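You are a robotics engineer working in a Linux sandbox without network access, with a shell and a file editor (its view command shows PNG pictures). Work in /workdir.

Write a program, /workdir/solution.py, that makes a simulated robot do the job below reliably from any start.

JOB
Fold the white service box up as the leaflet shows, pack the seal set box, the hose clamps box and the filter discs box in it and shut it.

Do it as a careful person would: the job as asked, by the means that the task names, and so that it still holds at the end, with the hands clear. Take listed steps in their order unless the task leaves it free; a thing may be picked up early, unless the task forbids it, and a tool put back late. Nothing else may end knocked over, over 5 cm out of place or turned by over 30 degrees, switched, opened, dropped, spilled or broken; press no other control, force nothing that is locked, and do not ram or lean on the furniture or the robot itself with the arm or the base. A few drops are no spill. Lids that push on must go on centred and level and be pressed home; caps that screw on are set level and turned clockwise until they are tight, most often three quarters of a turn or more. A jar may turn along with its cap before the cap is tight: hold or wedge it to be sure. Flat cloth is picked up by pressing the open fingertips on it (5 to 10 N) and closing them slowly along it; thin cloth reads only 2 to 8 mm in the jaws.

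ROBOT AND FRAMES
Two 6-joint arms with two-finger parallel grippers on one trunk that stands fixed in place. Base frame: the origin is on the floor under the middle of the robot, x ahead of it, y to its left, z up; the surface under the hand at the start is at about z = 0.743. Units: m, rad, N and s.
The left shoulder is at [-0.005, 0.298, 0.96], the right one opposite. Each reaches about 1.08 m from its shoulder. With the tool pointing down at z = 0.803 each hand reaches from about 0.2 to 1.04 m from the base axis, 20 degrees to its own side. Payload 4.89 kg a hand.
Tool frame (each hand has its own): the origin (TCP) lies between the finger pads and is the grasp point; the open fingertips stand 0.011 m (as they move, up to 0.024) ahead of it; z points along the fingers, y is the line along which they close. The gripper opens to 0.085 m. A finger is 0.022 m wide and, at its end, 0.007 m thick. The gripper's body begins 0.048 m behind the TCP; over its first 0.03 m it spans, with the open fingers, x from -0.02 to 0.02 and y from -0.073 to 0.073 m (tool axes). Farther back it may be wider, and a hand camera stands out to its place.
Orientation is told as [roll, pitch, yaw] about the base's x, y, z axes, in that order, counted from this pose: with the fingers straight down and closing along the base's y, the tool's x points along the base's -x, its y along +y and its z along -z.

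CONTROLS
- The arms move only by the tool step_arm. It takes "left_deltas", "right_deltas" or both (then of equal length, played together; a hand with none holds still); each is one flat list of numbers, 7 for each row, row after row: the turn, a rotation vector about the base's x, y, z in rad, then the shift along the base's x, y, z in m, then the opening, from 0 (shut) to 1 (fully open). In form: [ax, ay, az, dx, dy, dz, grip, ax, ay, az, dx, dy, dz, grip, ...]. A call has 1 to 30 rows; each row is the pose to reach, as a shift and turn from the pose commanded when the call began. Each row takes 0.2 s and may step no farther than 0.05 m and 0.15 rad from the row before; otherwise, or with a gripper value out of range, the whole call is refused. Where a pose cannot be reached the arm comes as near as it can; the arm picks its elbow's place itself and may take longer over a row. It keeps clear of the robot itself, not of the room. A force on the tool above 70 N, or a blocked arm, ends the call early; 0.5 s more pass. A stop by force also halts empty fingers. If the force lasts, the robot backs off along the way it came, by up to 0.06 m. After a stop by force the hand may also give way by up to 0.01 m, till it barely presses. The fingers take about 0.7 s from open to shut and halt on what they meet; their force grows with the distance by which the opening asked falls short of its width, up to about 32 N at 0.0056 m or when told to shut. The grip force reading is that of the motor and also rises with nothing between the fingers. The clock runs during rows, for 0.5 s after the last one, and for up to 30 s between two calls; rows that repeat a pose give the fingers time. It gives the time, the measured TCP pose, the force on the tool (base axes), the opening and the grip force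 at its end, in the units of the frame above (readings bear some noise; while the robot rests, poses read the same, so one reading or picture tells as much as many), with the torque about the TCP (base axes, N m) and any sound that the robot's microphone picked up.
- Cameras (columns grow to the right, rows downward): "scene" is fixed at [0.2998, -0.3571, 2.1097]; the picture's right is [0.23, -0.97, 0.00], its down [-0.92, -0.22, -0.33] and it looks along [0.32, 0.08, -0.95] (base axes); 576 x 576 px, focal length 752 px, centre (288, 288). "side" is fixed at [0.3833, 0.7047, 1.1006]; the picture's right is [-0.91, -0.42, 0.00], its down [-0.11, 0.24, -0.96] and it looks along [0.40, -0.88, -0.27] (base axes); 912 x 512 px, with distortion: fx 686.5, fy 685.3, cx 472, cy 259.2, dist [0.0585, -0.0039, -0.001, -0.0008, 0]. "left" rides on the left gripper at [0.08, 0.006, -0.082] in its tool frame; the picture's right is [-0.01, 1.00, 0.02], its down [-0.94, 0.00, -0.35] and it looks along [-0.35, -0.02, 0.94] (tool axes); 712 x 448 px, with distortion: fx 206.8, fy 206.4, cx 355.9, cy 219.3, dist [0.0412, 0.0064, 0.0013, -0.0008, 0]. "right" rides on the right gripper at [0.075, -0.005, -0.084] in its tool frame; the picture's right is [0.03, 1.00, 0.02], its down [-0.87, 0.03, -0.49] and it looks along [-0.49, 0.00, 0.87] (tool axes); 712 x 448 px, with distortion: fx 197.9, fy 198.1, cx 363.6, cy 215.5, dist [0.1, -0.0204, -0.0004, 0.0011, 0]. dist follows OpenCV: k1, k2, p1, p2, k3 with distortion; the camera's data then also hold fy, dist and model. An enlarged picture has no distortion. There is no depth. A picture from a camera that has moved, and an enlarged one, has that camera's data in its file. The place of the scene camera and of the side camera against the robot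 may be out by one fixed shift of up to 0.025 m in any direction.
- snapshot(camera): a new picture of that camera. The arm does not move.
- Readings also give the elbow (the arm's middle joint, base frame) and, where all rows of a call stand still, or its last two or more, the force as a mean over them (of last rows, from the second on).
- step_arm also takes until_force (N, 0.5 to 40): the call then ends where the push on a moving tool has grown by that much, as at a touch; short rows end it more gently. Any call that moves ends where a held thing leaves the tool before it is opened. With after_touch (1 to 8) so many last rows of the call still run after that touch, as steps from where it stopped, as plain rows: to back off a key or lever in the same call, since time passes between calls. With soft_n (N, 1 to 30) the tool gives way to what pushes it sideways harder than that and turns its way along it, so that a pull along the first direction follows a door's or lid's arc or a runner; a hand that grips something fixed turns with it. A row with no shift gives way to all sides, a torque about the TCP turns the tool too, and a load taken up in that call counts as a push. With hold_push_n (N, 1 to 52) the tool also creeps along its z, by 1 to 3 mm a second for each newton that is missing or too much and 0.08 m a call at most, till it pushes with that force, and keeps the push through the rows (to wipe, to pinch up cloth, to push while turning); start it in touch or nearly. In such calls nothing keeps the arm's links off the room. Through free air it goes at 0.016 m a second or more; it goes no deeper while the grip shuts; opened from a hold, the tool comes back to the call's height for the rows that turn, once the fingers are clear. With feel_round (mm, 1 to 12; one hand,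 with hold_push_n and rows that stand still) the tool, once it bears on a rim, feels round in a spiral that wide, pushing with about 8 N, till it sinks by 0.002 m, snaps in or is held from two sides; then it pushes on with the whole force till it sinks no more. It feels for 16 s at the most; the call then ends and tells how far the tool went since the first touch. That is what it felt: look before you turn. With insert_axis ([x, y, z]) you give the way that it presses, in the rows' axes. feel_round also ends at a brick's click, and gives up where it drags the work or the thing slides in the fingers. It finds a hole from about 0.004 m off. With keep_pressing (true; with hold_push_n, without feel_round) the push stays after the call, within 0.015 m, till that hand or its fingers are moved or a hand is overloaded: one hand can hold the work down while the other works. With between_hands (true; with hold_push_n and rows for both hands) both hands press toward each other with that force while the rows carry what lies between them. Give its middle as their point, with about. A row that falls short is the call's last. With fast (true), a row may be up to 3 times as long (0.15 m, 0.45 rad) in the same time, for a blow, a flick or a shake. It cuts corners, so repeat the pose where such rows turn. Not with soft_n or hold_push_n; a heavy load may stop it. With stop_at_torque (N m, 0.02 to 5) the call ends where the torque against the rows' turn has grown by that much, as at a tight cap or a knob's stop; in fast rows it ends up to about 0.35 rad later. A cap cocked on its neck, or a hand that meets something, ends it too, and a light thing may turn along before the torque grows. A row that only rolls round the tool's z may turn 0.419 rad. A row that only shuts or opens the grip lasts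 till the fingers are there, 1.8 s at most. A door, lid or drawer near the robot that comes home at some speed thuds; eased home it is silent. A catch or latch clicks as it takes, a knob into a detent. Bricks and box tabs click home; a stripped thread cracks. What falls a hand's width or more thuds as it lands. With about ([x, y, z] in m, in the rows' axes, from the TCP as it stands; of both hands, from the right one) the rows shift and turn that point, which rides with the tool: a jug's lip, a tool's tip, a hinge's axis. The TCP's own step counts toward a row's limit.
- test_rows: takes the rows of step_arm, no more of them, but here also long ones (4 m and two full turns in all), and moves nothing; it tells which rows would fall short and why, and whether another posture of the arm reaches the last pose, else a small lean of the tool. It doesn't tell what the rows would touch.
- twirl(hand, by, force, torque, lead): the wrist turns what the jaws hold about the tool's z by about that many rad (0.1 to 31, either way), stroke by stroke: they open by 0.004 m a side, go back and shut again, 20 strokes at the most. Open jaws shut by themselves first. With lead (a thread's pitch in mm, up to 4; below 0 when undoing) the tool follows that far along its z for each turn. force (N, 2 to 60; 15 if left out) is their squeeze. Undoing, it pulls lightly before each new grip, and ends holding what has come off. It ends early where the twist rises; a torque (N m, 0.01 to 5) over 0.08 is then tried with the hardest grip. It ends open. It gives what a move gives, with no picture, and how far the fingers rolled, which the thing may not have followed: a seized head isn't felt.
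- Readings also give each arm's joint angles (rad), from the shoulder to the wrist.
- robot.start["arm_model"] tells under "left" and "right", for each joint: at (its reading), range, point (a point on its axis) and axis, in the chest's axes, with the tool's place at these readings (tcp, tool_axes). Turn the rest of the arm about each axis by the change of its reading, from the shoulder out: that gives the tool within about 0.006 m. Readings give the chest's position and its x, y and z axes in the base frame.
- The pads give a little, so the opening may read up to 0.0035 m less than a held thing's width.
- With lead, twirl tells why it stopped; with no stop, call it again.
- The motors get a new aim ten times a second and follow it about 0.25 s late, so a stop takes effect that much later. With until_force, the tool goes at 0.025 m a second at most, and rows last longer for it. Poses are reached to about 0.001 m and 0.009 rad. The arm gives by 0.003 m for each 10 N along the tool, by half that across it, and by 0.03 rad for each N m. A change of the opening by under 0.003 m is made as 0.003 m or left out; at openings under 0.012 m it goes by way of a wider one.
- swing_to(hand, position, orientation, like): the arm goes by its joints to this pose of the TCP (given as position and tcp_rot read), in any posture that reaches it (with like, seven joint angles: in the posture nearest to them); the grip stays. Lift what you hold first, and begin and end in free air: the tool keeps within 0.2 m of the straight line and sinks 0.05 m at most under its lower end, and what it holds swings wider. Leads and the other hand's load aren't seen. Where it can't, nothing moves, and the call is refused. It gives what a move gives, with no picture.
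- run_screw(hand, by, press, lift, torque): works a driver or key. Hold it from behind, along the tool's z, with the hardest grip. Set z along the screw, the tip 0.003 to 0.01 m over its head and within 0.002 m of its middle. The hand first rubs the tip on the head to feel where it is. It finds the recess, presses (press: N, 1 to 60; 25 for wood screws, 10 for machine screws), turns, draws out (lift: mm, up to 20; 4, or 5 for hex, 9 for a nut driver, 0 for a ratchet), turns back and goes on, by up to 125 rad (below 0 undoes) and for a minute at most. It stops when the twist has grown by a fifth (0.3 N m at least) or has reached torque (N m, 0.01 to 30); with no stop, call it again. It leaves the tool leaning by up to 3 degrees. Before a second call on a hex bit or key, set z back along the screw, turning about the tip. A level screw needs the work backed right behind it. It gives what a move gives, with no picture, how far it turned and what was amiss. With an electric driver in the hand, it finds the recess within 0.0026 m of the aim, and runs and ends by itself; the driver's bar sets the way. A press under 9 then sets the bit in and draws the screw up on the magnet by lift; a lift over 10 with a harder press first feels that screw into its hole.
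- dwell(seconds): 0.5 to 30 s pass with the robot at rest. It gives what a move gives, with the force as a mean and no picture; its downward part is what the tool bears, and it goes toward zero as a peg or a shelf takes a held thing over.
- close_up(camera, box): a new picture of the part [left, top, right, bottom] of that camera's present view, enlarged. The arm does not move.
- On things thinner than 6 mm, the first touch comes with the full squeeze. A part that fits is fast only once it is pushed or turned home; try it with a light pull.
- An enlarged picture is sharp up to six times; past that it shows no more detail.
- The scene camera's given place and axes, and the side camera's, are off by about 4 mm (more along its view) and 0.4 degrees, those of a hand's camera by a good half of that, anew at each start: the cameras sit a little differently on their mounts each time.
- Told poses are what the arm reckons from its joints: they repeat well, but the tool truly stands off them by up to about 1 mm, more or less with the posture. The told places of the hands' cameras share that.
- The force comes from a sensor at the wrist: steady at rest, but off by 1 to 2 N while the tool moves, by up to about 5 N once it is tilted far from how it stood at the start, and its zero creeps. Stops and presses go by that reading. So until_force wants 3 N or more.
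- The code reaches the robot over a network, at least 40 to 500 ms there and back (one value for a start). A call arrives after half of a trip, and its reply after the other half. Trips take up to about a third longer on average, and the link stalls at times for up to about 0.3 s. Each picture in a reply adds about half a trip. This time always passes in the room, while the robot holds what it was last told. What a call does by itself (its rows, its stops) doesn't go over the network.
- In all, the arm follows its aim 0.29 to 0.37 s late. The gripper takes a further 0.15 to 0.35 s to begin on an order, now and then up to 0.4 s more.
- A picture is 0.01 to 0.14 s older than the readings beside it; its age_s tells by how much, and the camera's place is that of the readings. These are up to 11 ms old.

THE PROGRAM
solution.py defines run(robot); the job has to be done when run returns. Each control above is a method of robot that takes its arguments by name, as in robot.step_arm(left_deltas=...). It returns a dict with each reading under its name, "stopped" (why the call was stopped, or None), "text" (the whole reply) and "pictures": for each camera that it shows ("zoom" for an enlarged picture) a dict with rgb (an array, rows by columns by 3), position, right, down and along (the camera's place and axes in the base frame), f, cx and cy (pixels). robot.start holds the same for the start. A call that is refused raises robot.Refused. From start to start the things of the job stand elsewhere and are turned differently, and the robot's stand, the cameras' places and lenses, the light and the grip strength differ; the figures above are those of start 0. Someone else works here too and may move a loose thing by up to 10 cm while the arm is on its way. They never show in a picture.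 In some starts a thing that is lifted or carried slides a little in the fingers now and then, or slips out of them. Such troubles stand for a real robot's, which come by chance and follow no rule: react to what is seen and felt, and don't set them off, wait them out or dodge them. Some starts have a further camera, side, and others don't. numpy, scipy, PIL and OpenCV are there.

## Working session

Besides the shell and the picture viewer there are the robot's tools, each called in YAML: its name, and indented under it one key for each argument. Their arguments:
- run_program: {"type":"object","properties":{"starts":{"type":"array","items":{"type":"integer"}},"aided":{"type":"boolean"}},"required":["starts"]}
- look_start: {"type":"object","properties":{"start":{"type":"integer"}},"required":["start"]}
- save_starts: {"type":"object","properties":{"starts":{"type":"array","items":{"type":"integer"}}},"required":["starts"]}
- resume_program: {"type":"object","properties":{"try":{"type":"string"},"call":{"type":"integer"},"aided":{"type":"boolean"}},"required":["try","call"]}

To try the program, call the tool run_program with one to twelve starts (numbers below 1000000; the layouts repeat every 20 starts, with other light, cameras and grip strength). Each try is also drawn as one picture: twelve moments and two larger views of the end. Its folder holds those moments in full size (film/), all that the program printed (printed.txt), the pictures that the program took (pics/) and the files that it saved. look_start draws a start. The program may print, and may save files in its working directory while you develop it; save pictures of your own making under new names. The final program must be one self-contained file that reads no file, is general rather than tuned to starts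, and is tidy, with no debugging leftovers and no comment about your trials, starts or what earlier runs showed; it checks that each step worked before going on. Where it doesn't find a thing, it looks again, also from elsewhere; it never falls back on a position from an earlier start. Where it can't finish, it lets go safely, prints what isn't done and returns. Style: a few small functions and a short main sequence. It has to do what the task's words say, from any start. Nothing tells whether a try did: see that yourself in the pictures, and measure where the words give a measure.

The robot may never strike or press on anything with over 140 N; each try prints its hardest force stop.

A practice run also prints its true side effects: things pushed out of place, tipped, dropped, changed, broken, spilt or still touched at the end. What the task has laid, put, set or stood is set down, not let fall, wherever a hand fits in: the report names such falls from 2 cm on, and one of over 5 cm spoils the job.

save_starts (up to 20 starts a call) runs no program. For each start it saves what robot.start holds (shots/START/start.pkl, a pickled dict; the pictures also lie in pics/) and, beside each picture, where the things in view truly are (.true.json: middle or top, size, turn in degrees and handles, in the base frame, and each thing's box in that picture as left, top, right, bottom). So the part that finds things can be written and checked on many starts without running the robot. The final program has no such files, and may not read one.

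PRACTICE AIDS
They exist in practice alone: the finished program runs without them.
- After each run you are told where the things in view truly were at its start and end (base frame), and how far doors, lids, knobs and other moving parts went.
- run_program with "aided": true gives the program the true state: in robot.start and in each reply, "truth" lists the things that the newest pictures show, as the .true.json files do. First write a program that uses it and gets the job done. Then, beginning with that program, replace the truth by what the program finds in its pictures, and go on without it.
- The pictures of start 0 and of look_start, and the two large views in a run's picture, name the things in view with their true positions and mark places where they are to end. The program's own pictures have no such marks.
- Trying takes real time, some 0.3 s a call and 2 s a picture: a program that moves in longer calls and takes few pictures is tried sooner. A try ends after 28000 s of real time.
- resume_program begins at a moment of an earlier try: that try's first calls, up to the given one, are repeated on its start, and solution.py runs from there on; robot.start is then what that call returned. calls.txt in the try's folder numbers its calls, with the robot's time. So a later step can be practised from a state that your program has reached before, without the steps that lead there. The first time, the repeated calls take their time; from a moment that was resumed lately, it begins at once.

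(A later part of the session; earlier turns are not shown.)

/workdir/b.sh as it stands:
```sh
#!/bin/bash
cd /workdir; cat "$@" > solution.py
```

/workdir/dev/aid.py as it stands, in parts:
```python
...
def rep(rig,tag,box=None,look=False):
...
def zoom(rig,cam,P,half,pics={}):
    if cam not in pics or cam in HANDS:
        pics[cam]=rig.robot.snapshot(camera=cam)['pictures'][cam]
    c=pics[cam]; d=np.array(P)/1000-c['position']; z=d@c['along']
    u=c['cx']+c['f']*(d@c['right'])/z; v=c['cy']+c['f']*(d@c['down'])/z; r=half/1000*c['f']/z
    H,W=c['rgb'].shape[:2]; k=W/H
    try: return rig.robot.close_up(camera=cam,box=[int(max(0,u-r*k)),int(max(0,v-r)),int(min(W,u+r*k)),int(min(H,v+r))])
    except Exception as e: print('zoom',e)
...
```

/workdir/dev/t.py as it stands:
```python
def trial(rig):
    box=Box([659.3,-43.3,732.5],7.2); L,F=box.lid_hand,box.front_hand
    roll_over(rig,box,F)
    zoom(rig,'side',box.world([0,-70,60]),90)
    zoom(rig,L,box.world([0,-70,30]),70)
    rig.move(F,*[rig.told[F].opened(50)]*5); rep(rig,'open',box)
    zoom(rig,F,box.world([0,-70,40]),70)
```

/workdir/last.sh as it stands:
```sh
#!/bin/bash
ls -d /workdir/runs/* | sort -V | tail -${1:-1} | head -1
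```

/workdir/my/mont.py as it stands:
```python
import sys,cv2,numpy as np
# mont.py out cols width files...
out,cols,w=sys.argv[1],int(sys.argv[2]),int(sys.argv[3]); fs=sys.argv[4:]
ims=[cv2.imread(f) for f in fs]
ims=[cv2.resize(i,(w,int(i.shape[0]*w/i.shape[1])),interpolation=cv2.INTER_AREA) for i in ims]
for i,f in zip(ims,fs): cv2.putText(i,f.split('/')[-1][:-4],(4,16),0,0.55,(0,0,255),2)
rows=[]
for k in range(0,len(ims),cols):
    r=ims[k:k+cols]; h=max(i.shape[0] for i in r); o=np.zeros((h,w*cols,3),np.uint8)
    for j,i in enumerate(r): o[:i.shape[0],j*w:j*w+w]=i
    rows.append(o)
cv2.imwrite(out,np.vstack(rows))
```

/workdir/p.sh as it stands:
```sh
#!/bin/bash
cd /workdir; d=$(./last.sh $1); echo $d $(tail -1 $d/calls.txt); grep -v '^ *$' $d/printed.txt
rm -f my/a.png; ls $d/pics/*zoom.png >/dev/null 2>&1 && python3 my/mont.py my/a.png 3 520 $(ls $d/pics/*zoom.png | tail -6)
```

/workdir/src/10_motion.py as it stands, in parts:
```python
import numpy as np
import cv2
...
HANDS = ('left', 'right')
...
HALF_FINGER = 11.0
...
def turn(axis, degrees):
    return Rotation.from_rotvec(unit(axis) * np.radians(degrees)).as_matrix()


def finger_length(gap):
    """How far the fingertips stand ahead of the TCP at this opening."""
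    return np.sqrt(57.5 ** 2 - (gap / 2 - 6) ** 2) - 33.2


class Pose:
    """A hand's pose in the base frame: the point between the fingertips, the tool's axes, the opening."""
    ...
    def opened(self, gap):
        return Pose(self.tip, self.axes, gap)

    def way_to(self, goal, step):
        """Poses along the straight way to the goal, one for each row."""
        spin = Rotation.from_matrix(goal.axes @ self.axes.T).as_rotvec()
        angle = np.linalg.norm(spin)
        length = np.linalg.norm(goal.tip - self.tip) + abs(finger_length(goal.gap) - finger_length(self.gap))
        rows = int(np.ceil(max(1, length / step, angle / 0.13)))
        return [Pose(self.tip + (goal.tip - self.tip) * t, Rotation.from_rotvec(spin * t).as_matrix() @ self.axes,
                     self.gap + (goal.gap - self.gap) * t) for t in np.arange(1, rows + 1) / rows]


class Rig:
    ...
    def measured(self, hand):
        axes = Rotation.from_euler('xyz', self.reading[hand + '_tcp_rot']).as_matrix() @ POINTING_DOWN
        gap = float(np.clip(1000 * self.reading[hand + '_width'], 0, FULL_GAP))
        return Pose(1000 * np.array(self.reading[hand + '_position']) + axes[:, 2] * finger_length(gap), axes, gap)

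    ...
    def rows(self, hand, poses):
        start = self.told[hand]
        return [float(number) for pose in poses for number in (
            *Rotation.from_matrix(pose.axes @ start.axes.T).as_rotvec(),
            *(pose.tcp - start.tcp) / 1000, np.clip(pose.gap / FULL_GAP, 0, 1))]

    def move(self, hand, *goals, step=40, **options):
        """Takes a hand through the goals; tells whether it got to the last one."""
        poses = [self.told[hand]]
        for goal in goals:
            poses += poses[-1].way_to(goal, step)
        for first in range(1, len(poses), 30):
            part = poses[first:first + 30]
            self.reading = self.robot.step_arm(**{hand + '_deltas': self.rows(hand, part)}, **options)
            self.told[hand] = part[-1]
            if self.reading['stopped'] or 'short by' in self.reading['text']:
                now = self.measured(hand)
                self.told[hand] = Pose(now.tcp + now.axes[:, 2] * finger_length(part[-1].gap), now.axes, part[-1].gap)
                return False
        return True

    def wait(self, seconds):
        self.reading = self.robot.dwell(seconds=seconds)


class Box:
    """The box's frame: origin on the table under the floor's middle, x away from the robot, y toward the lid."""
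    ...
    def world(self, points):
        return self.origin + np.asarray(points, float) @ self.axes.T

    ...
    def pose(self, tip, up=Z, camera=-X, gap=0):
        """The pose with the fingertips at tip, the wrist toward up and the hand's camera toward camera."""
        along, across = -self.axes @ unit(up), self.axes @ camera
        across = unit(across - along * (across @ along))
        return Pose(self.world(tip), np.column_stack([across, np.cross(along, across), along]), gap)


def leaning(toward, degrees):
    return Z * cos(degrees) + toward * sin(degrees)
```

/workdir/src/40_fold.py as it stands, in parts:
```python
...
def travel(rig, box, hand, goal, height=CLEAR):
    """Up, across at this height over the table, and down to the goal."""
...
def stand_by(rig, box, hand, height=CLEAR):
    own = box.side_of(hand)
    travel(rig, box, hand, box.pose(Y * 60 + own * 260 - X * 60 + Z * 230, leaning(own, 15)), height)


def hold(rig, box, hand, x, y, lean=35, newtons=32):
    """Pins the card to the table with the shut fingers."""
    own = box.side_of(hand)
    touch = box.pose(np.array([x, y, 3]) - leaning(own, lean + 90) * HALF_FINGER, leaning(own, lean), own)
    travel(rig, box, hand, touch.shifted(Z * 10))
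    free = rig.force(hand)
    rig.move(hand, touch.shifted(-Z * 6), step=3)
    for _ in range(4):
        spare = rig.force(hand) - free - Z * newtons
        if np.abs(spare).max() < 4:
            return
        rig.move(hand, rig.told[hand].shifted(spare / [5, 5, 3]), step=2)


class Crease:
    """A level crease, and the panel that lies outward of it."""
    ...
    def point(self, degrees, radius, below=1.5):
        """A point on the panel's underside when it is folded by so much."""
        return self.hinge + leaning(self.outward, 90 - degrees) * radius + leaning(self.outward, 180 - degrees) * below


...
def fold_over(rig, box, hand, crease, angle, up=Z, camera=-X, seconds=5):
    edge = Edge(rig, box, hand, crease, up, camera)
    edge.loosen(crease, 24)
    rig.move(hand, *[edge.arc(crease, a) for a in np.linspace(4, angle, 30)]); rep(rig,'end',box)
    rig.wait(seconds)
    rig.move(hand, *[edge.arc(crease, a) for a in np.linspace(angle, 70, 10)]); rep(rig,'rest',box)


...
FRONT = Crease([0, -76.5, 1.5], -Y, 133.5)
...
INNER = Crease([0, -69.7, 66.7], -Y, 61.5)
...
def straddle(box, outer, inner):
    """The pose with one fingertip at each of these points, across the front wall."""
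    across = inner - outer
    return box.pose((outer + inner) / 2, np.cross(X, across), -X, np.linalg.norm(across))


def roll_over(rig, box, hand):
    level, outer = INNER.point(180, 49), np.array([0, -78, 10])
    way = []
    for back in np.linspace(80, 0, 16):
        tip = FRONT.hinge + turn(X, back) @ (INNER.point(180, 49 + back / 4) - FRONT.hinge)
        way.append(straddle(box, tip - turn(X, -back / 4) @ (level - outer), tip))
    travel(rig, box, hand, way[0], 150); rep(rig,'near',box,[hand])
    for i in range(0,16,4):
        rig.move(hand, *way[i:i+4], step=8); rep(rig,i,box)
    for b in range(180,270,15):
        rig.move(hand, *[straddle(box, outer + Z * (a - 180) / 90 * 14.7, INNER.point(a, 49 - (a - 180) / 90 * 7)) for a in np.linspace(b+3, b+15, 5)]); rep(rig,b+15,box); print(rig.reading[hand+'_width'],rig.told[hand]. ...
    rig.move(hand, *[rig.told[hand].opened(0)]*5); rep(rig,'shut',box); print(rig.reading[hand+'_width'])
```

View /workdir/my/a.png

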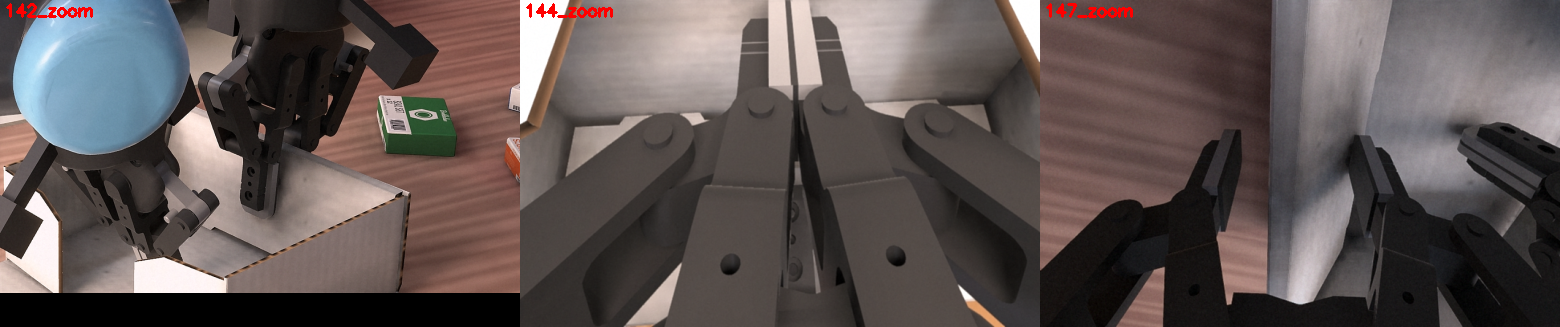

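```bash
cd /workdir && python3 - <<'E'
s=open('/workdir/src/40_fold.py').read()
s=s[:s.index('def roll_over')]+'''def roll_over(rig, box, hand):
    level, outer = INNER.point(180, 56), np.array([0, -78.5, 14])
    way = []
    for back in np.linspace(80, 0, 24):
        tip = FRONT.hinge + turn(X, back) @ (INNER.point(180, 56 + back / 6) - FRONT.hinge)
        way.append(straddle(box, tip - turn(X, -back / 5) @ (level - outer), tip))
    travel(rig, box, hand, way[0], 150); rep(rig,'near',box,[hand])
    rig.move(hand, *way, step=8); rep(rig,'level',box)
    rig.move(hand, *[straddle(box, outer, INNER.point(a, 56)) for a in np.linspace(183, 250, 23)]); rep(rig,250,box)
    rig.move(hand, straddle(box, outer + Z, outer + Z + Y * 10), step=1.5); rep(rig,270,box); print(rig.reading[hand+'_width'],rig.told[hand].gap)
    rig.move(hand, *[rig.told[hand].opened(0)]*5); rep(rig,'shut',box); print(rig.reading[hand+'_width'])
'''
open('/workdir/src/40_fold.py','w').write(s)
s=open('/workdir/src/10_motion.py').read()
a=s.index("        for first in range(1"); b=s.index("    def wait")
s=s[:a]+'''        poses = poses[1:]
        while poses:
            part = poses[:30]
            self.reading = self.robot.step_arm(**{hand + '_deltas': self.rows(hand, part)}, **options)
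            self.told[hand], done = part[-1], len(part)
            if self.reading['stopped'] or 'short by' in self.reading['text']:
                row = re.search(r'in row (\\d+)', self.reading['text'])
                done = int(row[1]) if row else done
                self.told[hand] = part[done - 1]
                self.told = {each: self.measured(each).jaws(self.told[each].gap) for each in HANDS}
                if 'left the tool' not in self.reading['text']:
                    return False
            poses = poses[done:]
        return True

'''+s[b:]
s=s.replace("import numpy as np","import re\n\nimport numpy as np",1)
s=s.replace("    def way_to","""    def jaws(self, gap):
        \"\"\"The pose that only the jaws' moving leads to.\"\"\"
        return Pose(self.tcp + self.axes[:, 2] * finger_length(gap), self.axes, gap)

    def way_to""")
open('/workdir/src/10_motion.py','w').write(s)
E
./b.sh src/10_motion.py src/40_fold.py dev/aid.py dev/t.py
```

```text
(no output)
```

resume_program:
  try: "023_start6"
  call: 92
  aided: true

```text
start 6: the program ran to its end; ended at 312 s after 13 calls; force stops 0; side effects: kit pack is still touched; picture: runs/027_start6/film.png
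truly, at the start (base frame, m): white service box middle [0.66, -0.043, 0.734], turned 7.0 degrees; seal set box middle [0.753, -0.327, 0.741], turned 141.0 degrees; white service box inside top [0.66, -0.042, 0.735], turned 7.0 degrees; hose clamps box middle [0.726, -0.457, 0.741], turned -166.0 degrees; filter discs box middle [0.648, -0.353, 0.742], turned -34.0 degrees; white service box back wall middle [0.646, 0.065, 0.734], turned to -0.0 degrees (shut 90.0, open 0.0); white service box lid middle [0.633, 0.168, 0.734], turned to 0.0 degrees (shut 90.0, open 0.0); white service box left back ear middle [0.524, 0.043, 0.734], turned to 0.0 degrees (shut 90.0, open 0.0); white service box right back ear middle [0.77, 0.074, 0.734], turned to 0.0 degrees (shut 90.0, open 0.0); white service box left lid wing middle [0.522, 0.158, 0.734], turned to 0.0 degrees (shut 90.0, open 0.0); white service box right lid wing middle [0.743, 0.186, 0.734], turned to 0.0 degrees (shut 90.0, open 0.0); white service box left side middle [0.537, -0.059, 0.734], turned to 0.0 degrees (shut 90.0, open 0.0); white service box lid flap middle [0.62, 0.267, 0.734], turned to -0.0 degrees (shut 90.0, open 0.0); white service box right side middle [0.783, -0.028, 0.734], turned to -0.0 degrees (shut 90.0, open 0.0); white service box front wall middle [0.674, -0.152, 0.734], turned to -0.0 degrees (shut 90.0, open 0.0); white service box left front ear middle [0.55, -0.161, 0.734], turned to -0.0 degrees (shut 90.0, open 0.0)
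truly, at the end (base frame, m): white service box middle [0.659, -0.043, 0.734], turned 7.0 degrees; seal set box middle [0.753, -0.327, 0.741], turned 141.0 degrees; white service box inside top [0.659, -0.041, 0.735], turned 7.0 degrees; hose clamps box middle [0.726, -0.457, 0.741], turned -166.0 degrees; filter discs box middle [0.648, -0.353, 0.742], turned -34.0 degrees; white service box inner wall middle [0.667, -0.112, 0.768], turned to 100.9 degrees (shut 90.0, open 0.0); white service box front wall middle [0.668, -0.119, 0.766], turned to 89.7 degrees (shut 90.0, open 0.0); white service box wall top middle [0.668, -0.116, 0.799], turned to 78.4 degrees (shut 90.0, open 0.0); white service box left front ear middle [0.606, -0.123, 0.766], turned to 89.6 degrees (shut 90.0, open 0.0); white service box right back ear middle [0.712, 0.041, 0.766], turned to 82.6 degrees (shut 90.0, open 0.0); white service box left back ear middle [0.588, 0.026, 0.766], turned to 82.3 degrees (shut 90.0, open 0.0); white service box back wall middle [0.646, 0.065, 0.734], turned to 0.0 degrees (shut 90.0, open 0.0); white service box right side middle [0.75, -0.032, 0.766], turned to 89.3 degrees (shut 90.0, open 0.0); white service box left side middle [0.568, -0.054, 0.766], turned to 89.3 degrees (shut 90.0, open 0.0); white service box lid middle [0.634, 0.169, 0.734], turned to -0.0 degrees (shut 90.0, open 0.0); white service box right lid wing middle [0.744, 0.185, 0.734], turned to 0.0 degrees (shut 90.0, open 0.0)
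truly, parts that move: white service box back wall turns from 90 (shut) to 0 (open) degrees: -0 at the start, -0.1 to -0 on the way, 0 at the end; white service box lid turns from 90 (shut) to 0 (open) degrees: 0 at the start, 0 to 0 on the way, -0 at the end; white service box left back ear turns from 90 (shut) to 0 (open) degrees: 0 at the start, 0 to 82.3 on the way, 82.3 at the end; white service box right back ear turns from 90 (shut) to 0 (open) degrees: 0 at the start, 0 to 82.7 on the way, 82.6 at the end; white service box left lid wing turns from 90 (shut) to 0 (open) degrees: 0 at the start, 0 to 0 on the way, 0 at the end; white service box right lid wing turns from 90 (shut) to 0 (open) degrees: 0 at the start, 0 to 0 on the way, 0 at the end; white service box left side turns from 90 (shut) to 0 (open) degrees: 0 at the start, 0 to 90 on the way, 89.3 at the end; white service box lid flap turns from 90 (shut) to 0 (open) degrees: -0 at the start, -0 to -0 on the way, -0 at the end
```

```bash
cd /workdir && ./p.sh
```

```text
/workdir/runs/027_start6 105 311.6 s close_up
[2] near t=291 FL [-2.   1.6 28.9] FR [ 0.1 -0.1 -0.1] sL=87 sR=87 efL=85 efR=85 ebL=82 ebR=83 fw=50 wt=42 iw=2 B=([0.659, -0.043, 0.734], 7.0, 0)
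[3] level t=297 FL [-1.4  1.5 28.2] FR [ 2.  -3.4  3.7] sL=88 sR=88 efL=96 efR=95 fw=90 wt=77 iw=13
[4] 250 t=303 FL [-1.7  1.3 28.6] FR [ 1.5 -1.7  3.7] sL=90 sR=90 efL=90 efR=90 fw=89 wt=97 iw=60
[5] 270 t=305 FL [-1.4  1.6 28.6] FR [2.4 5.7 2.3] wt=78 iw=92
0.0184 10.0
[6] shut t=307 FL [-1.5  1.2 28.3] FR [2.  5.  1.8] wt=76 iw=95
0.0177
[11] open t=311 FL [-1.6 -0.3 28.5] FR [ 0.4 -0.5  0.2] sL=89 sR=89 fw=90 wt=78 iw=101
```

View /workdir/my/a.png

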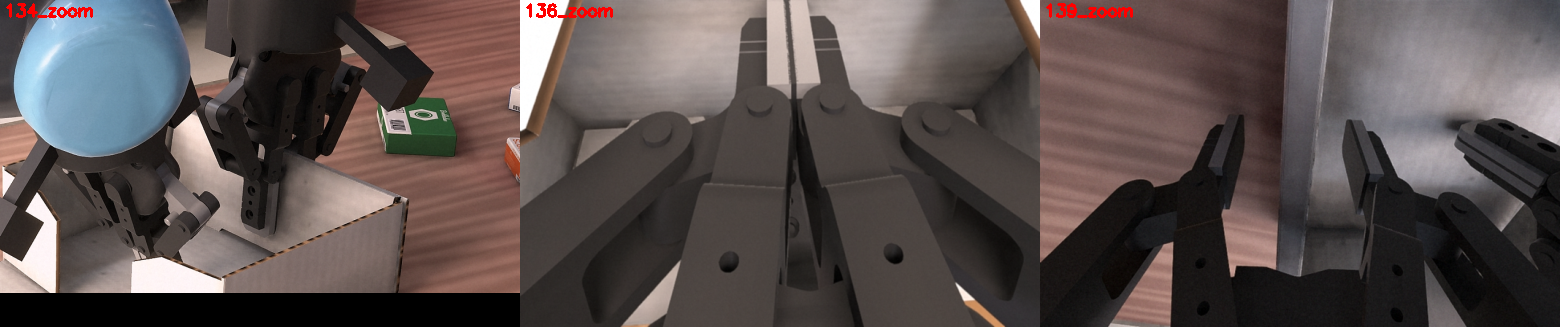

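```bash
cd /workdir && cat > dev/t.py <<'E'
def trial(rig):
    box=Box([659.3,-43.3,732.5],7.2); L,F=box.lid_hand,box.front_hand
    rig.robot.snapshot(camera=F)
    for i in range(4):
        rig.wait(0.5); rep(rig,'w',box); print(rig.reading[F+'_width'])
    rig.move(F,*[rig.told[F].opened(50)]*5); rep(rig,'open',box)
    P=lambda z: box.pose([0,-72,z],Z,-Y)
    travel(rig,box,F,P(80),100)
    for z in (68,66,64,62,60,58,56,54,80):
        rig.move(F,P(z),step=2); rep(rig,z,box)
    rig.wait(5); rep(rig,'w',box)
E
./b.sh src/10_motion.py src/40_fold.py dev/aid.py dev/t.py
```

```text
(no output)
```

resume_program:
  try: "027_start6"
  call: 98
  aided: true

```text
start 6: the program ran to its end; ended at 339 s after 17 calls; force stops 0; side effects: kit pack is still touched; picture: runs/028_start6/film.png
truly, at the start (base frame, m): white service box middle [0.66, -0.043, 0.734], turned 7.0 degrees; seal set box middle [0.753, -0.327, 0.741], turned 141.0 degrees; white service box inside top [0.66, -0.042, 0.735], turned 7.0 degrees; hose clamps box middle [0.726, -0.457, 0.741], turned -166.0 degrees; filter discs box middle [0.648, -0.353, 0.742], turned -34.0 degrees; white service box back wall middle [0.646, 0.065, 0.734], turned to -0.0 degrees (shut 90.0, open 0.0); white service box lid middle [0.633, 0.168, 0.734], turned to 0.0 degrees (shut 90.0, open 0.0); white service box left back ear middle [0.524, 0.043, 0.734], turned to 0.0 degrees (shut 90.0, open 0.0); white service box right back ear middle [0.77, 0.074, 0.734], turned to 0.0 degrees (shut 90.0, open 0.0); white service box left lid wing middle [0.522, 0.158, 0.734], turned to 0.0 degrees (shut 90.0, open 0.0); white service box right lid wing middle [0.743, 0.186, 0.734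], turned to 0.0 degrees (shut 90.0, open 0.0); white service box left side middle [0.537, -0.059, 0.734], turned to 0.0 degrees (shut 90.0, open 0.0); white service box lid flap middle [0.62, 0.267, 0.734], turned to -0.0 degrees (shut 90.0, open 0.0); white service box right side middle [0.783, -0.028, 0.734], turned to -0.0 degrees (shut 90.0, open 0.0); white service box front wall middle [0.674, -0.152, 0.734], turned to -0.0 degrees (shut 90.0, open 0.0); white service box left front ear middle [0.55, -0.161, 0.734], turned to -0.0 degrees (shut 90.0, open 0.0)
truly, at the end (base frame, m): white service box middle [0.659, -0.043, 0.734], turned 7.0 degrees; seal set box middle [0.753, -0.327, 0.741], turned 141.0 degrees; white service box inside top [0.659, -0.041, 0.735], turned 7.0 degrees; hose clamps box middle [0.726, -0.457, 0.741], turned -166.0 degrees; filter discs box middle [0.648, -0.353, 0.742], turned -34.0 degrees; white service box wall top middle [0.668, -0.116, 0.799], turned to 90.0 degrees (shut 90.0, open 0.0); white service box inner wall middle [0.667, -0.112, 0.767], turned to 89.4 degrees (shut 90.0, open 0.0); white service box front wall middle [0.668, -0.119, 0.766], turned to 89.6 degrees (shut 90.0, open 0.0); white service box right back ear middle [0.712, 0.041, 0.766], turned to 82.6 degrees (shut 90.0, open 0.0); white service box left back ear middle [0.588, 0.026, 0.766], turned to 82.3 degrees (shut 90.0, open 0.0); white service box back wall middle [0.646, 0.065, 0.734], turned to 0.0 degrees (shut 90.0, open 0.0); white service box left front ear middle [0.606, -0.123, 0.766], turned to 89.6 degrees (shut 90.0, open 0.0); white service box right front ear middle [0.73, -0.108, 0.766], turned to 89.6 degrees (shut 90.0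, open 0.0); white service box right side middle [0.75, -0.032, 0.766], turned to 89.2 degrees (shut 90.0, open 0.0); white service box left side middle [0.568, -0.054, 0.766], turned to 89.3 degrees (shut 90.0, open 0.0); white service box lid middle [0.634, 0.169, 0.734], turned to -0.0 degrees (shut 90.0, open 0.0)
truly, parts that move: white service box back wall turns from 90 (shut) to 0 (open) degrees: -0 at the start, -0 to -0 on the way, 0 at the end; white service box lid turns from 90 (shut) to 0 (open) degrees: 0 at the start, 0 to 0 on the way, -0 at the end; white service box left back ear turns from 90 (shut) to 0 (open) degrees: 0 at the start, 0 to 82.3 on the way, 82.3 at the end; white service box right back ear turns from 90 (shut) to 0 (open) degrees: 0 at the start, 0 to 82.7 on the way, 82.6 at the end; white service box left lid wing turns from 90 (shut) to 0 (open) degrees: 0 at the start, 0 to 0 on the way, 0 at the end; white service box right lid wing turns from 90 (shut) to 0 (open) degrees: 0 at the start, 0 to 0 on the way, 0 at the end; white service box left side turns from 90 (shut) to 0 (open) degrees: 0 at the start, 0 to 90 on the way, 89.3 at the end; white service box lid flap turns from 90 (shut) to 0 (open) degrees: -0 at the start, -0 to -0 on the way, -0 at the end
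```

```bash
cd /workdir && ./p.sh
```

```text
/workdir/runs/028_start6 115 338.7 s dwell
[2] w t=309 FL [-1.5  1.  28.2] FR [1.7 3.3 2.2] sL=89 sR=89 efL=90 efR=90 ebL=82 ebR=83 fw=90 wt=77 iw=104 B=([0.659, -0.043, 0.734], 7.0, 0)
0.0097
[3] w t=310 FL [-1.5 -0.4 28.3] FR [-0.6 -2.9  2.9] iw=103
0.0091
[4] w t=312 FL [-1.5 -0.3 28.3] FR [-0.6 -3.   2.9] 
0.0091
[5] w t=313 FL [-1.5 -0.3 28.4] FR [-0.7 -3.   2.9] 
0.0091
[6] open t=315 FL [-1.6 -0.3 28.5] FR [ 0.5 -0.7  0.9] wt=78 iw=101
   ! 8 heard: click, click
[8] 68 t=321 FL [-1.7 -0.2 28.6] FR [ 0.5 -0.7  3.4] wt=80 iw=99
[9] 66 t=322 FL [-1.6 -0.2 28. ] FR [-0.  -0.8  6.2] 
[10] 64 t=324 FL [-1.1 -0.2 28. ] FR [-1.1 -1.3 10.4] 
[11] 62 t=325 FL [-0.7 -0.6 27.8] FR [-2.1 -1.  14.1] wt=83 iw=96
[12] 60 t=326 FL [-0.6 -0.4 27.4] FR [-5.5 -0.5 19. ] wt=86 iw=93
[13] 58 t=327 FL [-0.5 -0.6 27.2] FR [-6.4 -0.9 21.8] wt=88 iw=92
[14] 56 t=328 FL [-0.4 -0.9 27. ] FR [-7.4 -0.8 26. ] wt=89 iw=90
[15] 54 t=329 FL [ 0.2 -1.  26.5] FR [-8.8 -1.  30.3] wt=90 iw=89
[16] 80 t=333 FL [-1.3 -0.  28.1] FR [-0.4 -1.1  0.4] 
[17] w t=339 FL [-1.5 -0.4 28.3] FR [-0.5 -1.   0.3] 
```

```bash
cd /workdir
cat >> src/40_fold.py <<'E'


BACK = Crease([0, 76.5, 1.5], Y, 209)
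LID = Crease([0, 76.5, 66.5], Y, 142.5)
FLAP = Crease([0, 284, 1.5], Y, 57)
E
python3 - <<'E'
s=open('/workdir/src/40_fold.py').read()
s=s.replace("def hold(rig, box, hand, x, y, lean=35, newtons=32):","def hold(rig, box, hand, x, y, lean=35, newtons=32, z=3, camera=1):")
s=s.replace("np.array([x, y, 3]) - leaning(own, lean + 90) * HALF_FINGER, leaning(own, lean), own)","np.array([x, y, z]) - leaning(own, lean + 90) * HALF_FINGER, leaning(own, lean), own * camera)")
open('/workdir/src/40_fold.py','w').write(s)
E
cat > dev/t.py <<'E'
def trial(rig):
    box=Box([659.3,-43.3,732.5],7.2); L,F=box.lid_hand,box.front_hand
    travel(rig,box,L,box.pose([100,330,200],leaning(Y,20)))
    hold(rig,box,F,0,195,40,camera=-1); rep(rig,'hold',box,[L])
    for side in (1,-1):
        fold_over(rig,box,L,Crease([side*87.5,230,1.5],X*side,55.5),163,leaning(Y,20))
    fold_over(rig,box,L,FLAP,178,Z,Y,10)
    travel(rig,box,L,box.pose([0,330,200],leaning(Y,20))); stand_by(rig,box,F); rep(rig,'done',box,True)
    zoom(rig,'side',box.world([0,150,30]),130)
    zoom(rig,'scene',box.world([0,120,30]),220)
E
./b.sh src/10_motion.py src/40_fold.py dev/aid.py dev/t.py
```

```text
(no output)
```

resume_program:
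  try: "028_start6"
  call: 115
  aided: true

```text
start 6: the program ran to its end; ended at 470 s after 46 calls; force stops 0; side effects: none; picture: runs/029_start6/film.png
truly, at the start (base frame, m): white service box middle [0.66, -0.043, 0.734], turned 7.0 degrees; seal set box middle [0.753, -0.327, 0.741], turned 141.0 degrees; white service box inside top [0.66, -0.042, 0.735], turned 7.0 degrees; hose clamps box middle [0.726, -0.457, 0.741], turned -166.0 degrees; filter discs box middle [0.648, -0.353, 0.742], turned -34.0 degrees; white service box back wall middle [0.646, 0.065, 0.734], turned to -0.0 degrees (shut 90.0, open 0.0); white service box lid middle [0.633, 0.168, 0.734], turned to 0.0 degrees (shut 90.0, open 0.0); white service box left back ear middle [0.524, 0.043, 0.734], turned to 0.0 degrees (shut 90.0, open 0.0); white service box right back ear middle [0.77, 0.074, 0.734], turned to 0.0 degrees (shut 90.0, open 0.0); white service box left lid wing middle [0.522, 0.158, 0.734], turned to 0.0 degrees (shut 90.0, open 0.0); white service box right lid wing middle [0.743, 0.186, 0.734], turned to 0.0 degrees (shut 90.0, open 0.0); white service box left side middle [0.537, -0.059, 0.734], turned to 0.0 degrees (shut 90.0, open 0.0); white service box lid flap middle [0.62, 0.267, 0.734], turned to -0.0 degrees (shut 90.0, open 0.0); white service box right side middle [0.783, -0.028, 0.734], turned to -0.0 degrees (shut 90.0, open 0.0); white service box front wall middle [0.674, -0.152, 0.734], turned to -0.0 degrees (shut 90.0, open 0.0); white service box left front ear middle [0.55, -0.161, 0.734], turned to -0.0 degrees (shut 90.0, open 0.0)
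truly, at the end (base frame, m): white service box middle [0.661, -0.046, 0.734], turned 7.0 degrees; seal set box middle [0.753, -0.327, 0.741], turned 141.0 degrees; white service box inside top [0.661, -0.044, 0.735], turned 7.0 degrees; hose clamps box middle [0.726, -0.457, 0.741], turned -166.0 degrees; filter discs box middle [0.648, -0.353, 0.742], turned -34.0 degrees; white service box lid flap middle [0.625, 0.23, 0.761], turned to 103.5 degrees (shut 90.0, open 0.0); white service box wall top middle [0.67, -0.119, 0.799], turned to 90.0 degrees (shut 90.0, open 0.0); white service box left lid wing middle [0.552, 0.159, 0.758], turned to 102.0 degrees (shut 90.0, open 0.0); white service box right lid wing middle [0.714, 0.18, 0.758], turned to 102.0 degrees (shut 90.0, open 0.0); white service box lid middle [0.634, 0.166, 0.734], turned to 0.0 degrees (shut 90.0, open 0.0); white service box left front ear middle [0.609, -0.127, 0.766], turned to 89.6 degrees (shut 90.0, open 0.0); white service box front wall middle [0.671, -0.122, 0.766], turned to 89.6 degrees (shut 90.0, open 0.0); white service box inner wall middle [0.67, -0.115, 0.767], turned to 89.4 degrees (shut 90.0, open 0.0); white service box right front ear middle [0.732, -0.111, 0.766], turned to 89.6 degrees (shut 90.0, open 0.0); white service box left side middle [0.57, -0.058, 0.766], turned to 89.3 degrees (shut 90.0, open 0.0); white service box back wall middle [0.647, 0.063, 0.734], turned to -0.0 degrees (shut 90.0, open 0.0)
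truly, parts that move: white service box back wall turns from 90 (shut) to 0 (open) degrees: -0 at the start, -0.1 to -0 on the way, -0 at the end; white service box lid turns from 90 (shut) to 0 (open) degrees: 0 at the start, 0 to 0.1 on the way, 0 at the end; white service box left back ear turns from 90 (shut) to 0 (open) degrees: 0 at the start, 0 to 82.3 on the way, 82.2 at the end; white service box right back ear turns from 90 (shut) to 0 (open) degrees: 0 at the start, 0 to 82.7 on the way, 82.6 at the end; white service box left lid wing turns from 90 (shut) to 0 (open) degrees: 0 at the start, 0 to 172 on the way, 102 at the end; white service box right lid wing turns from 90 (shut) to 0 (open) degrees: 0 at the start, 0 to 172 on the way, 102 at the end; white service box left side turns from 90 (shut) to 0 (open) degrees: 0 at the start, 0 to 90 on the way, 89.3 at the end; white service box lid flap turns from 90 (shut) to 0 (open) degrees: -0 at the start, -0 to 172 on the way, 103.5 at the end
```

```bash
cd /workdir && ./p.sh
```

```text
/workdir/runs/029_start6 161 469.9 s close_up
[7] hold t=356 FL [-1.   0.2 -0.1] FR [-3.1 -1.1 30.2] sL=89 sR=89 ebL=82 ebR=83 wt=90 iw=89 B=([0.659, -0.043, 0.734], 7.0, 0)
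   push 5.3 1.5 [15.1 -1.8  6.3]
[11] first t=367 FL [23.   0.1  2.5] FR [-7.3 -0.3 31.8] wR=16 B=([0.659, -0.042, 0.734], 7.0, 0)
   push 5.3 1.5 [13.  -1.4  4.7]
[13] again t=372 FL [ 8.9 -0.2 15.9] FR [-5.7  0.4 30.6] wR=1
[14] end t=378 FL [ 4.2 -0.1 12. ] FR [-6.7  0.  30.5] wR=172
[16] rest t=387 FL [-1.1  0.3 -0.2] FR [-7.1 -0.3 30.9] wR=102
   push -4.0 1.5 [-4.4  0.1  0.9]
   push -4.0 2.9 [-7.5  0.2  0.6]
[22] first t=400 FL [-10.3   0.7  -1.6] FR [-4.8 -0.1 30.1] wL=21
   push -4.0 2.9 [-6.3 -0.5 -0.2]
   push -4.0 3.6 [-7.5  0.4  0. ]
[25] again t=406 FL [-7.9  0.3 -0.2] FR [-4.8  0.  30.1] wL=6
[26] end t=412 FL [-13.    0.9  17.2] FR [-3.6  0.3 29.2] wL=172
[28] rest t=421 FL [-1.1  0.  -0.2] FR [-4.4  0.1 30. ] wL=102
   push 6.7 1.5 [-0.3 11.6  9.9]
[32] first t=434 FL [ 0.6 20.   1.7] FR [-4.  -3.8 30.6] flap=13 B=([0.66, -0.044, 0.734], 7.0, 0)
   push 6.7 1.5 [-0.8 10.4  7.3]
[34] again t=437 FL [-5.2 12.  19.1] FR [-3.1 -3.  29.6] flap=0
[35] end t=444 FL [-13.2  21.7  41.4] FR [-1.4 -8.4 28.6] flap=172 B=([0.661, -0.046, 0.734], 7.0, 0)
[37] rest t=458 FL [-0.2  0.1  0.2] FR [-3.  -8.7 30.6] flap=104
[42] done t=467 FL [-1.1  0.6 -0.3] FR [1.  0.6 0.2] efL=90 efR=90 fw=90
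```

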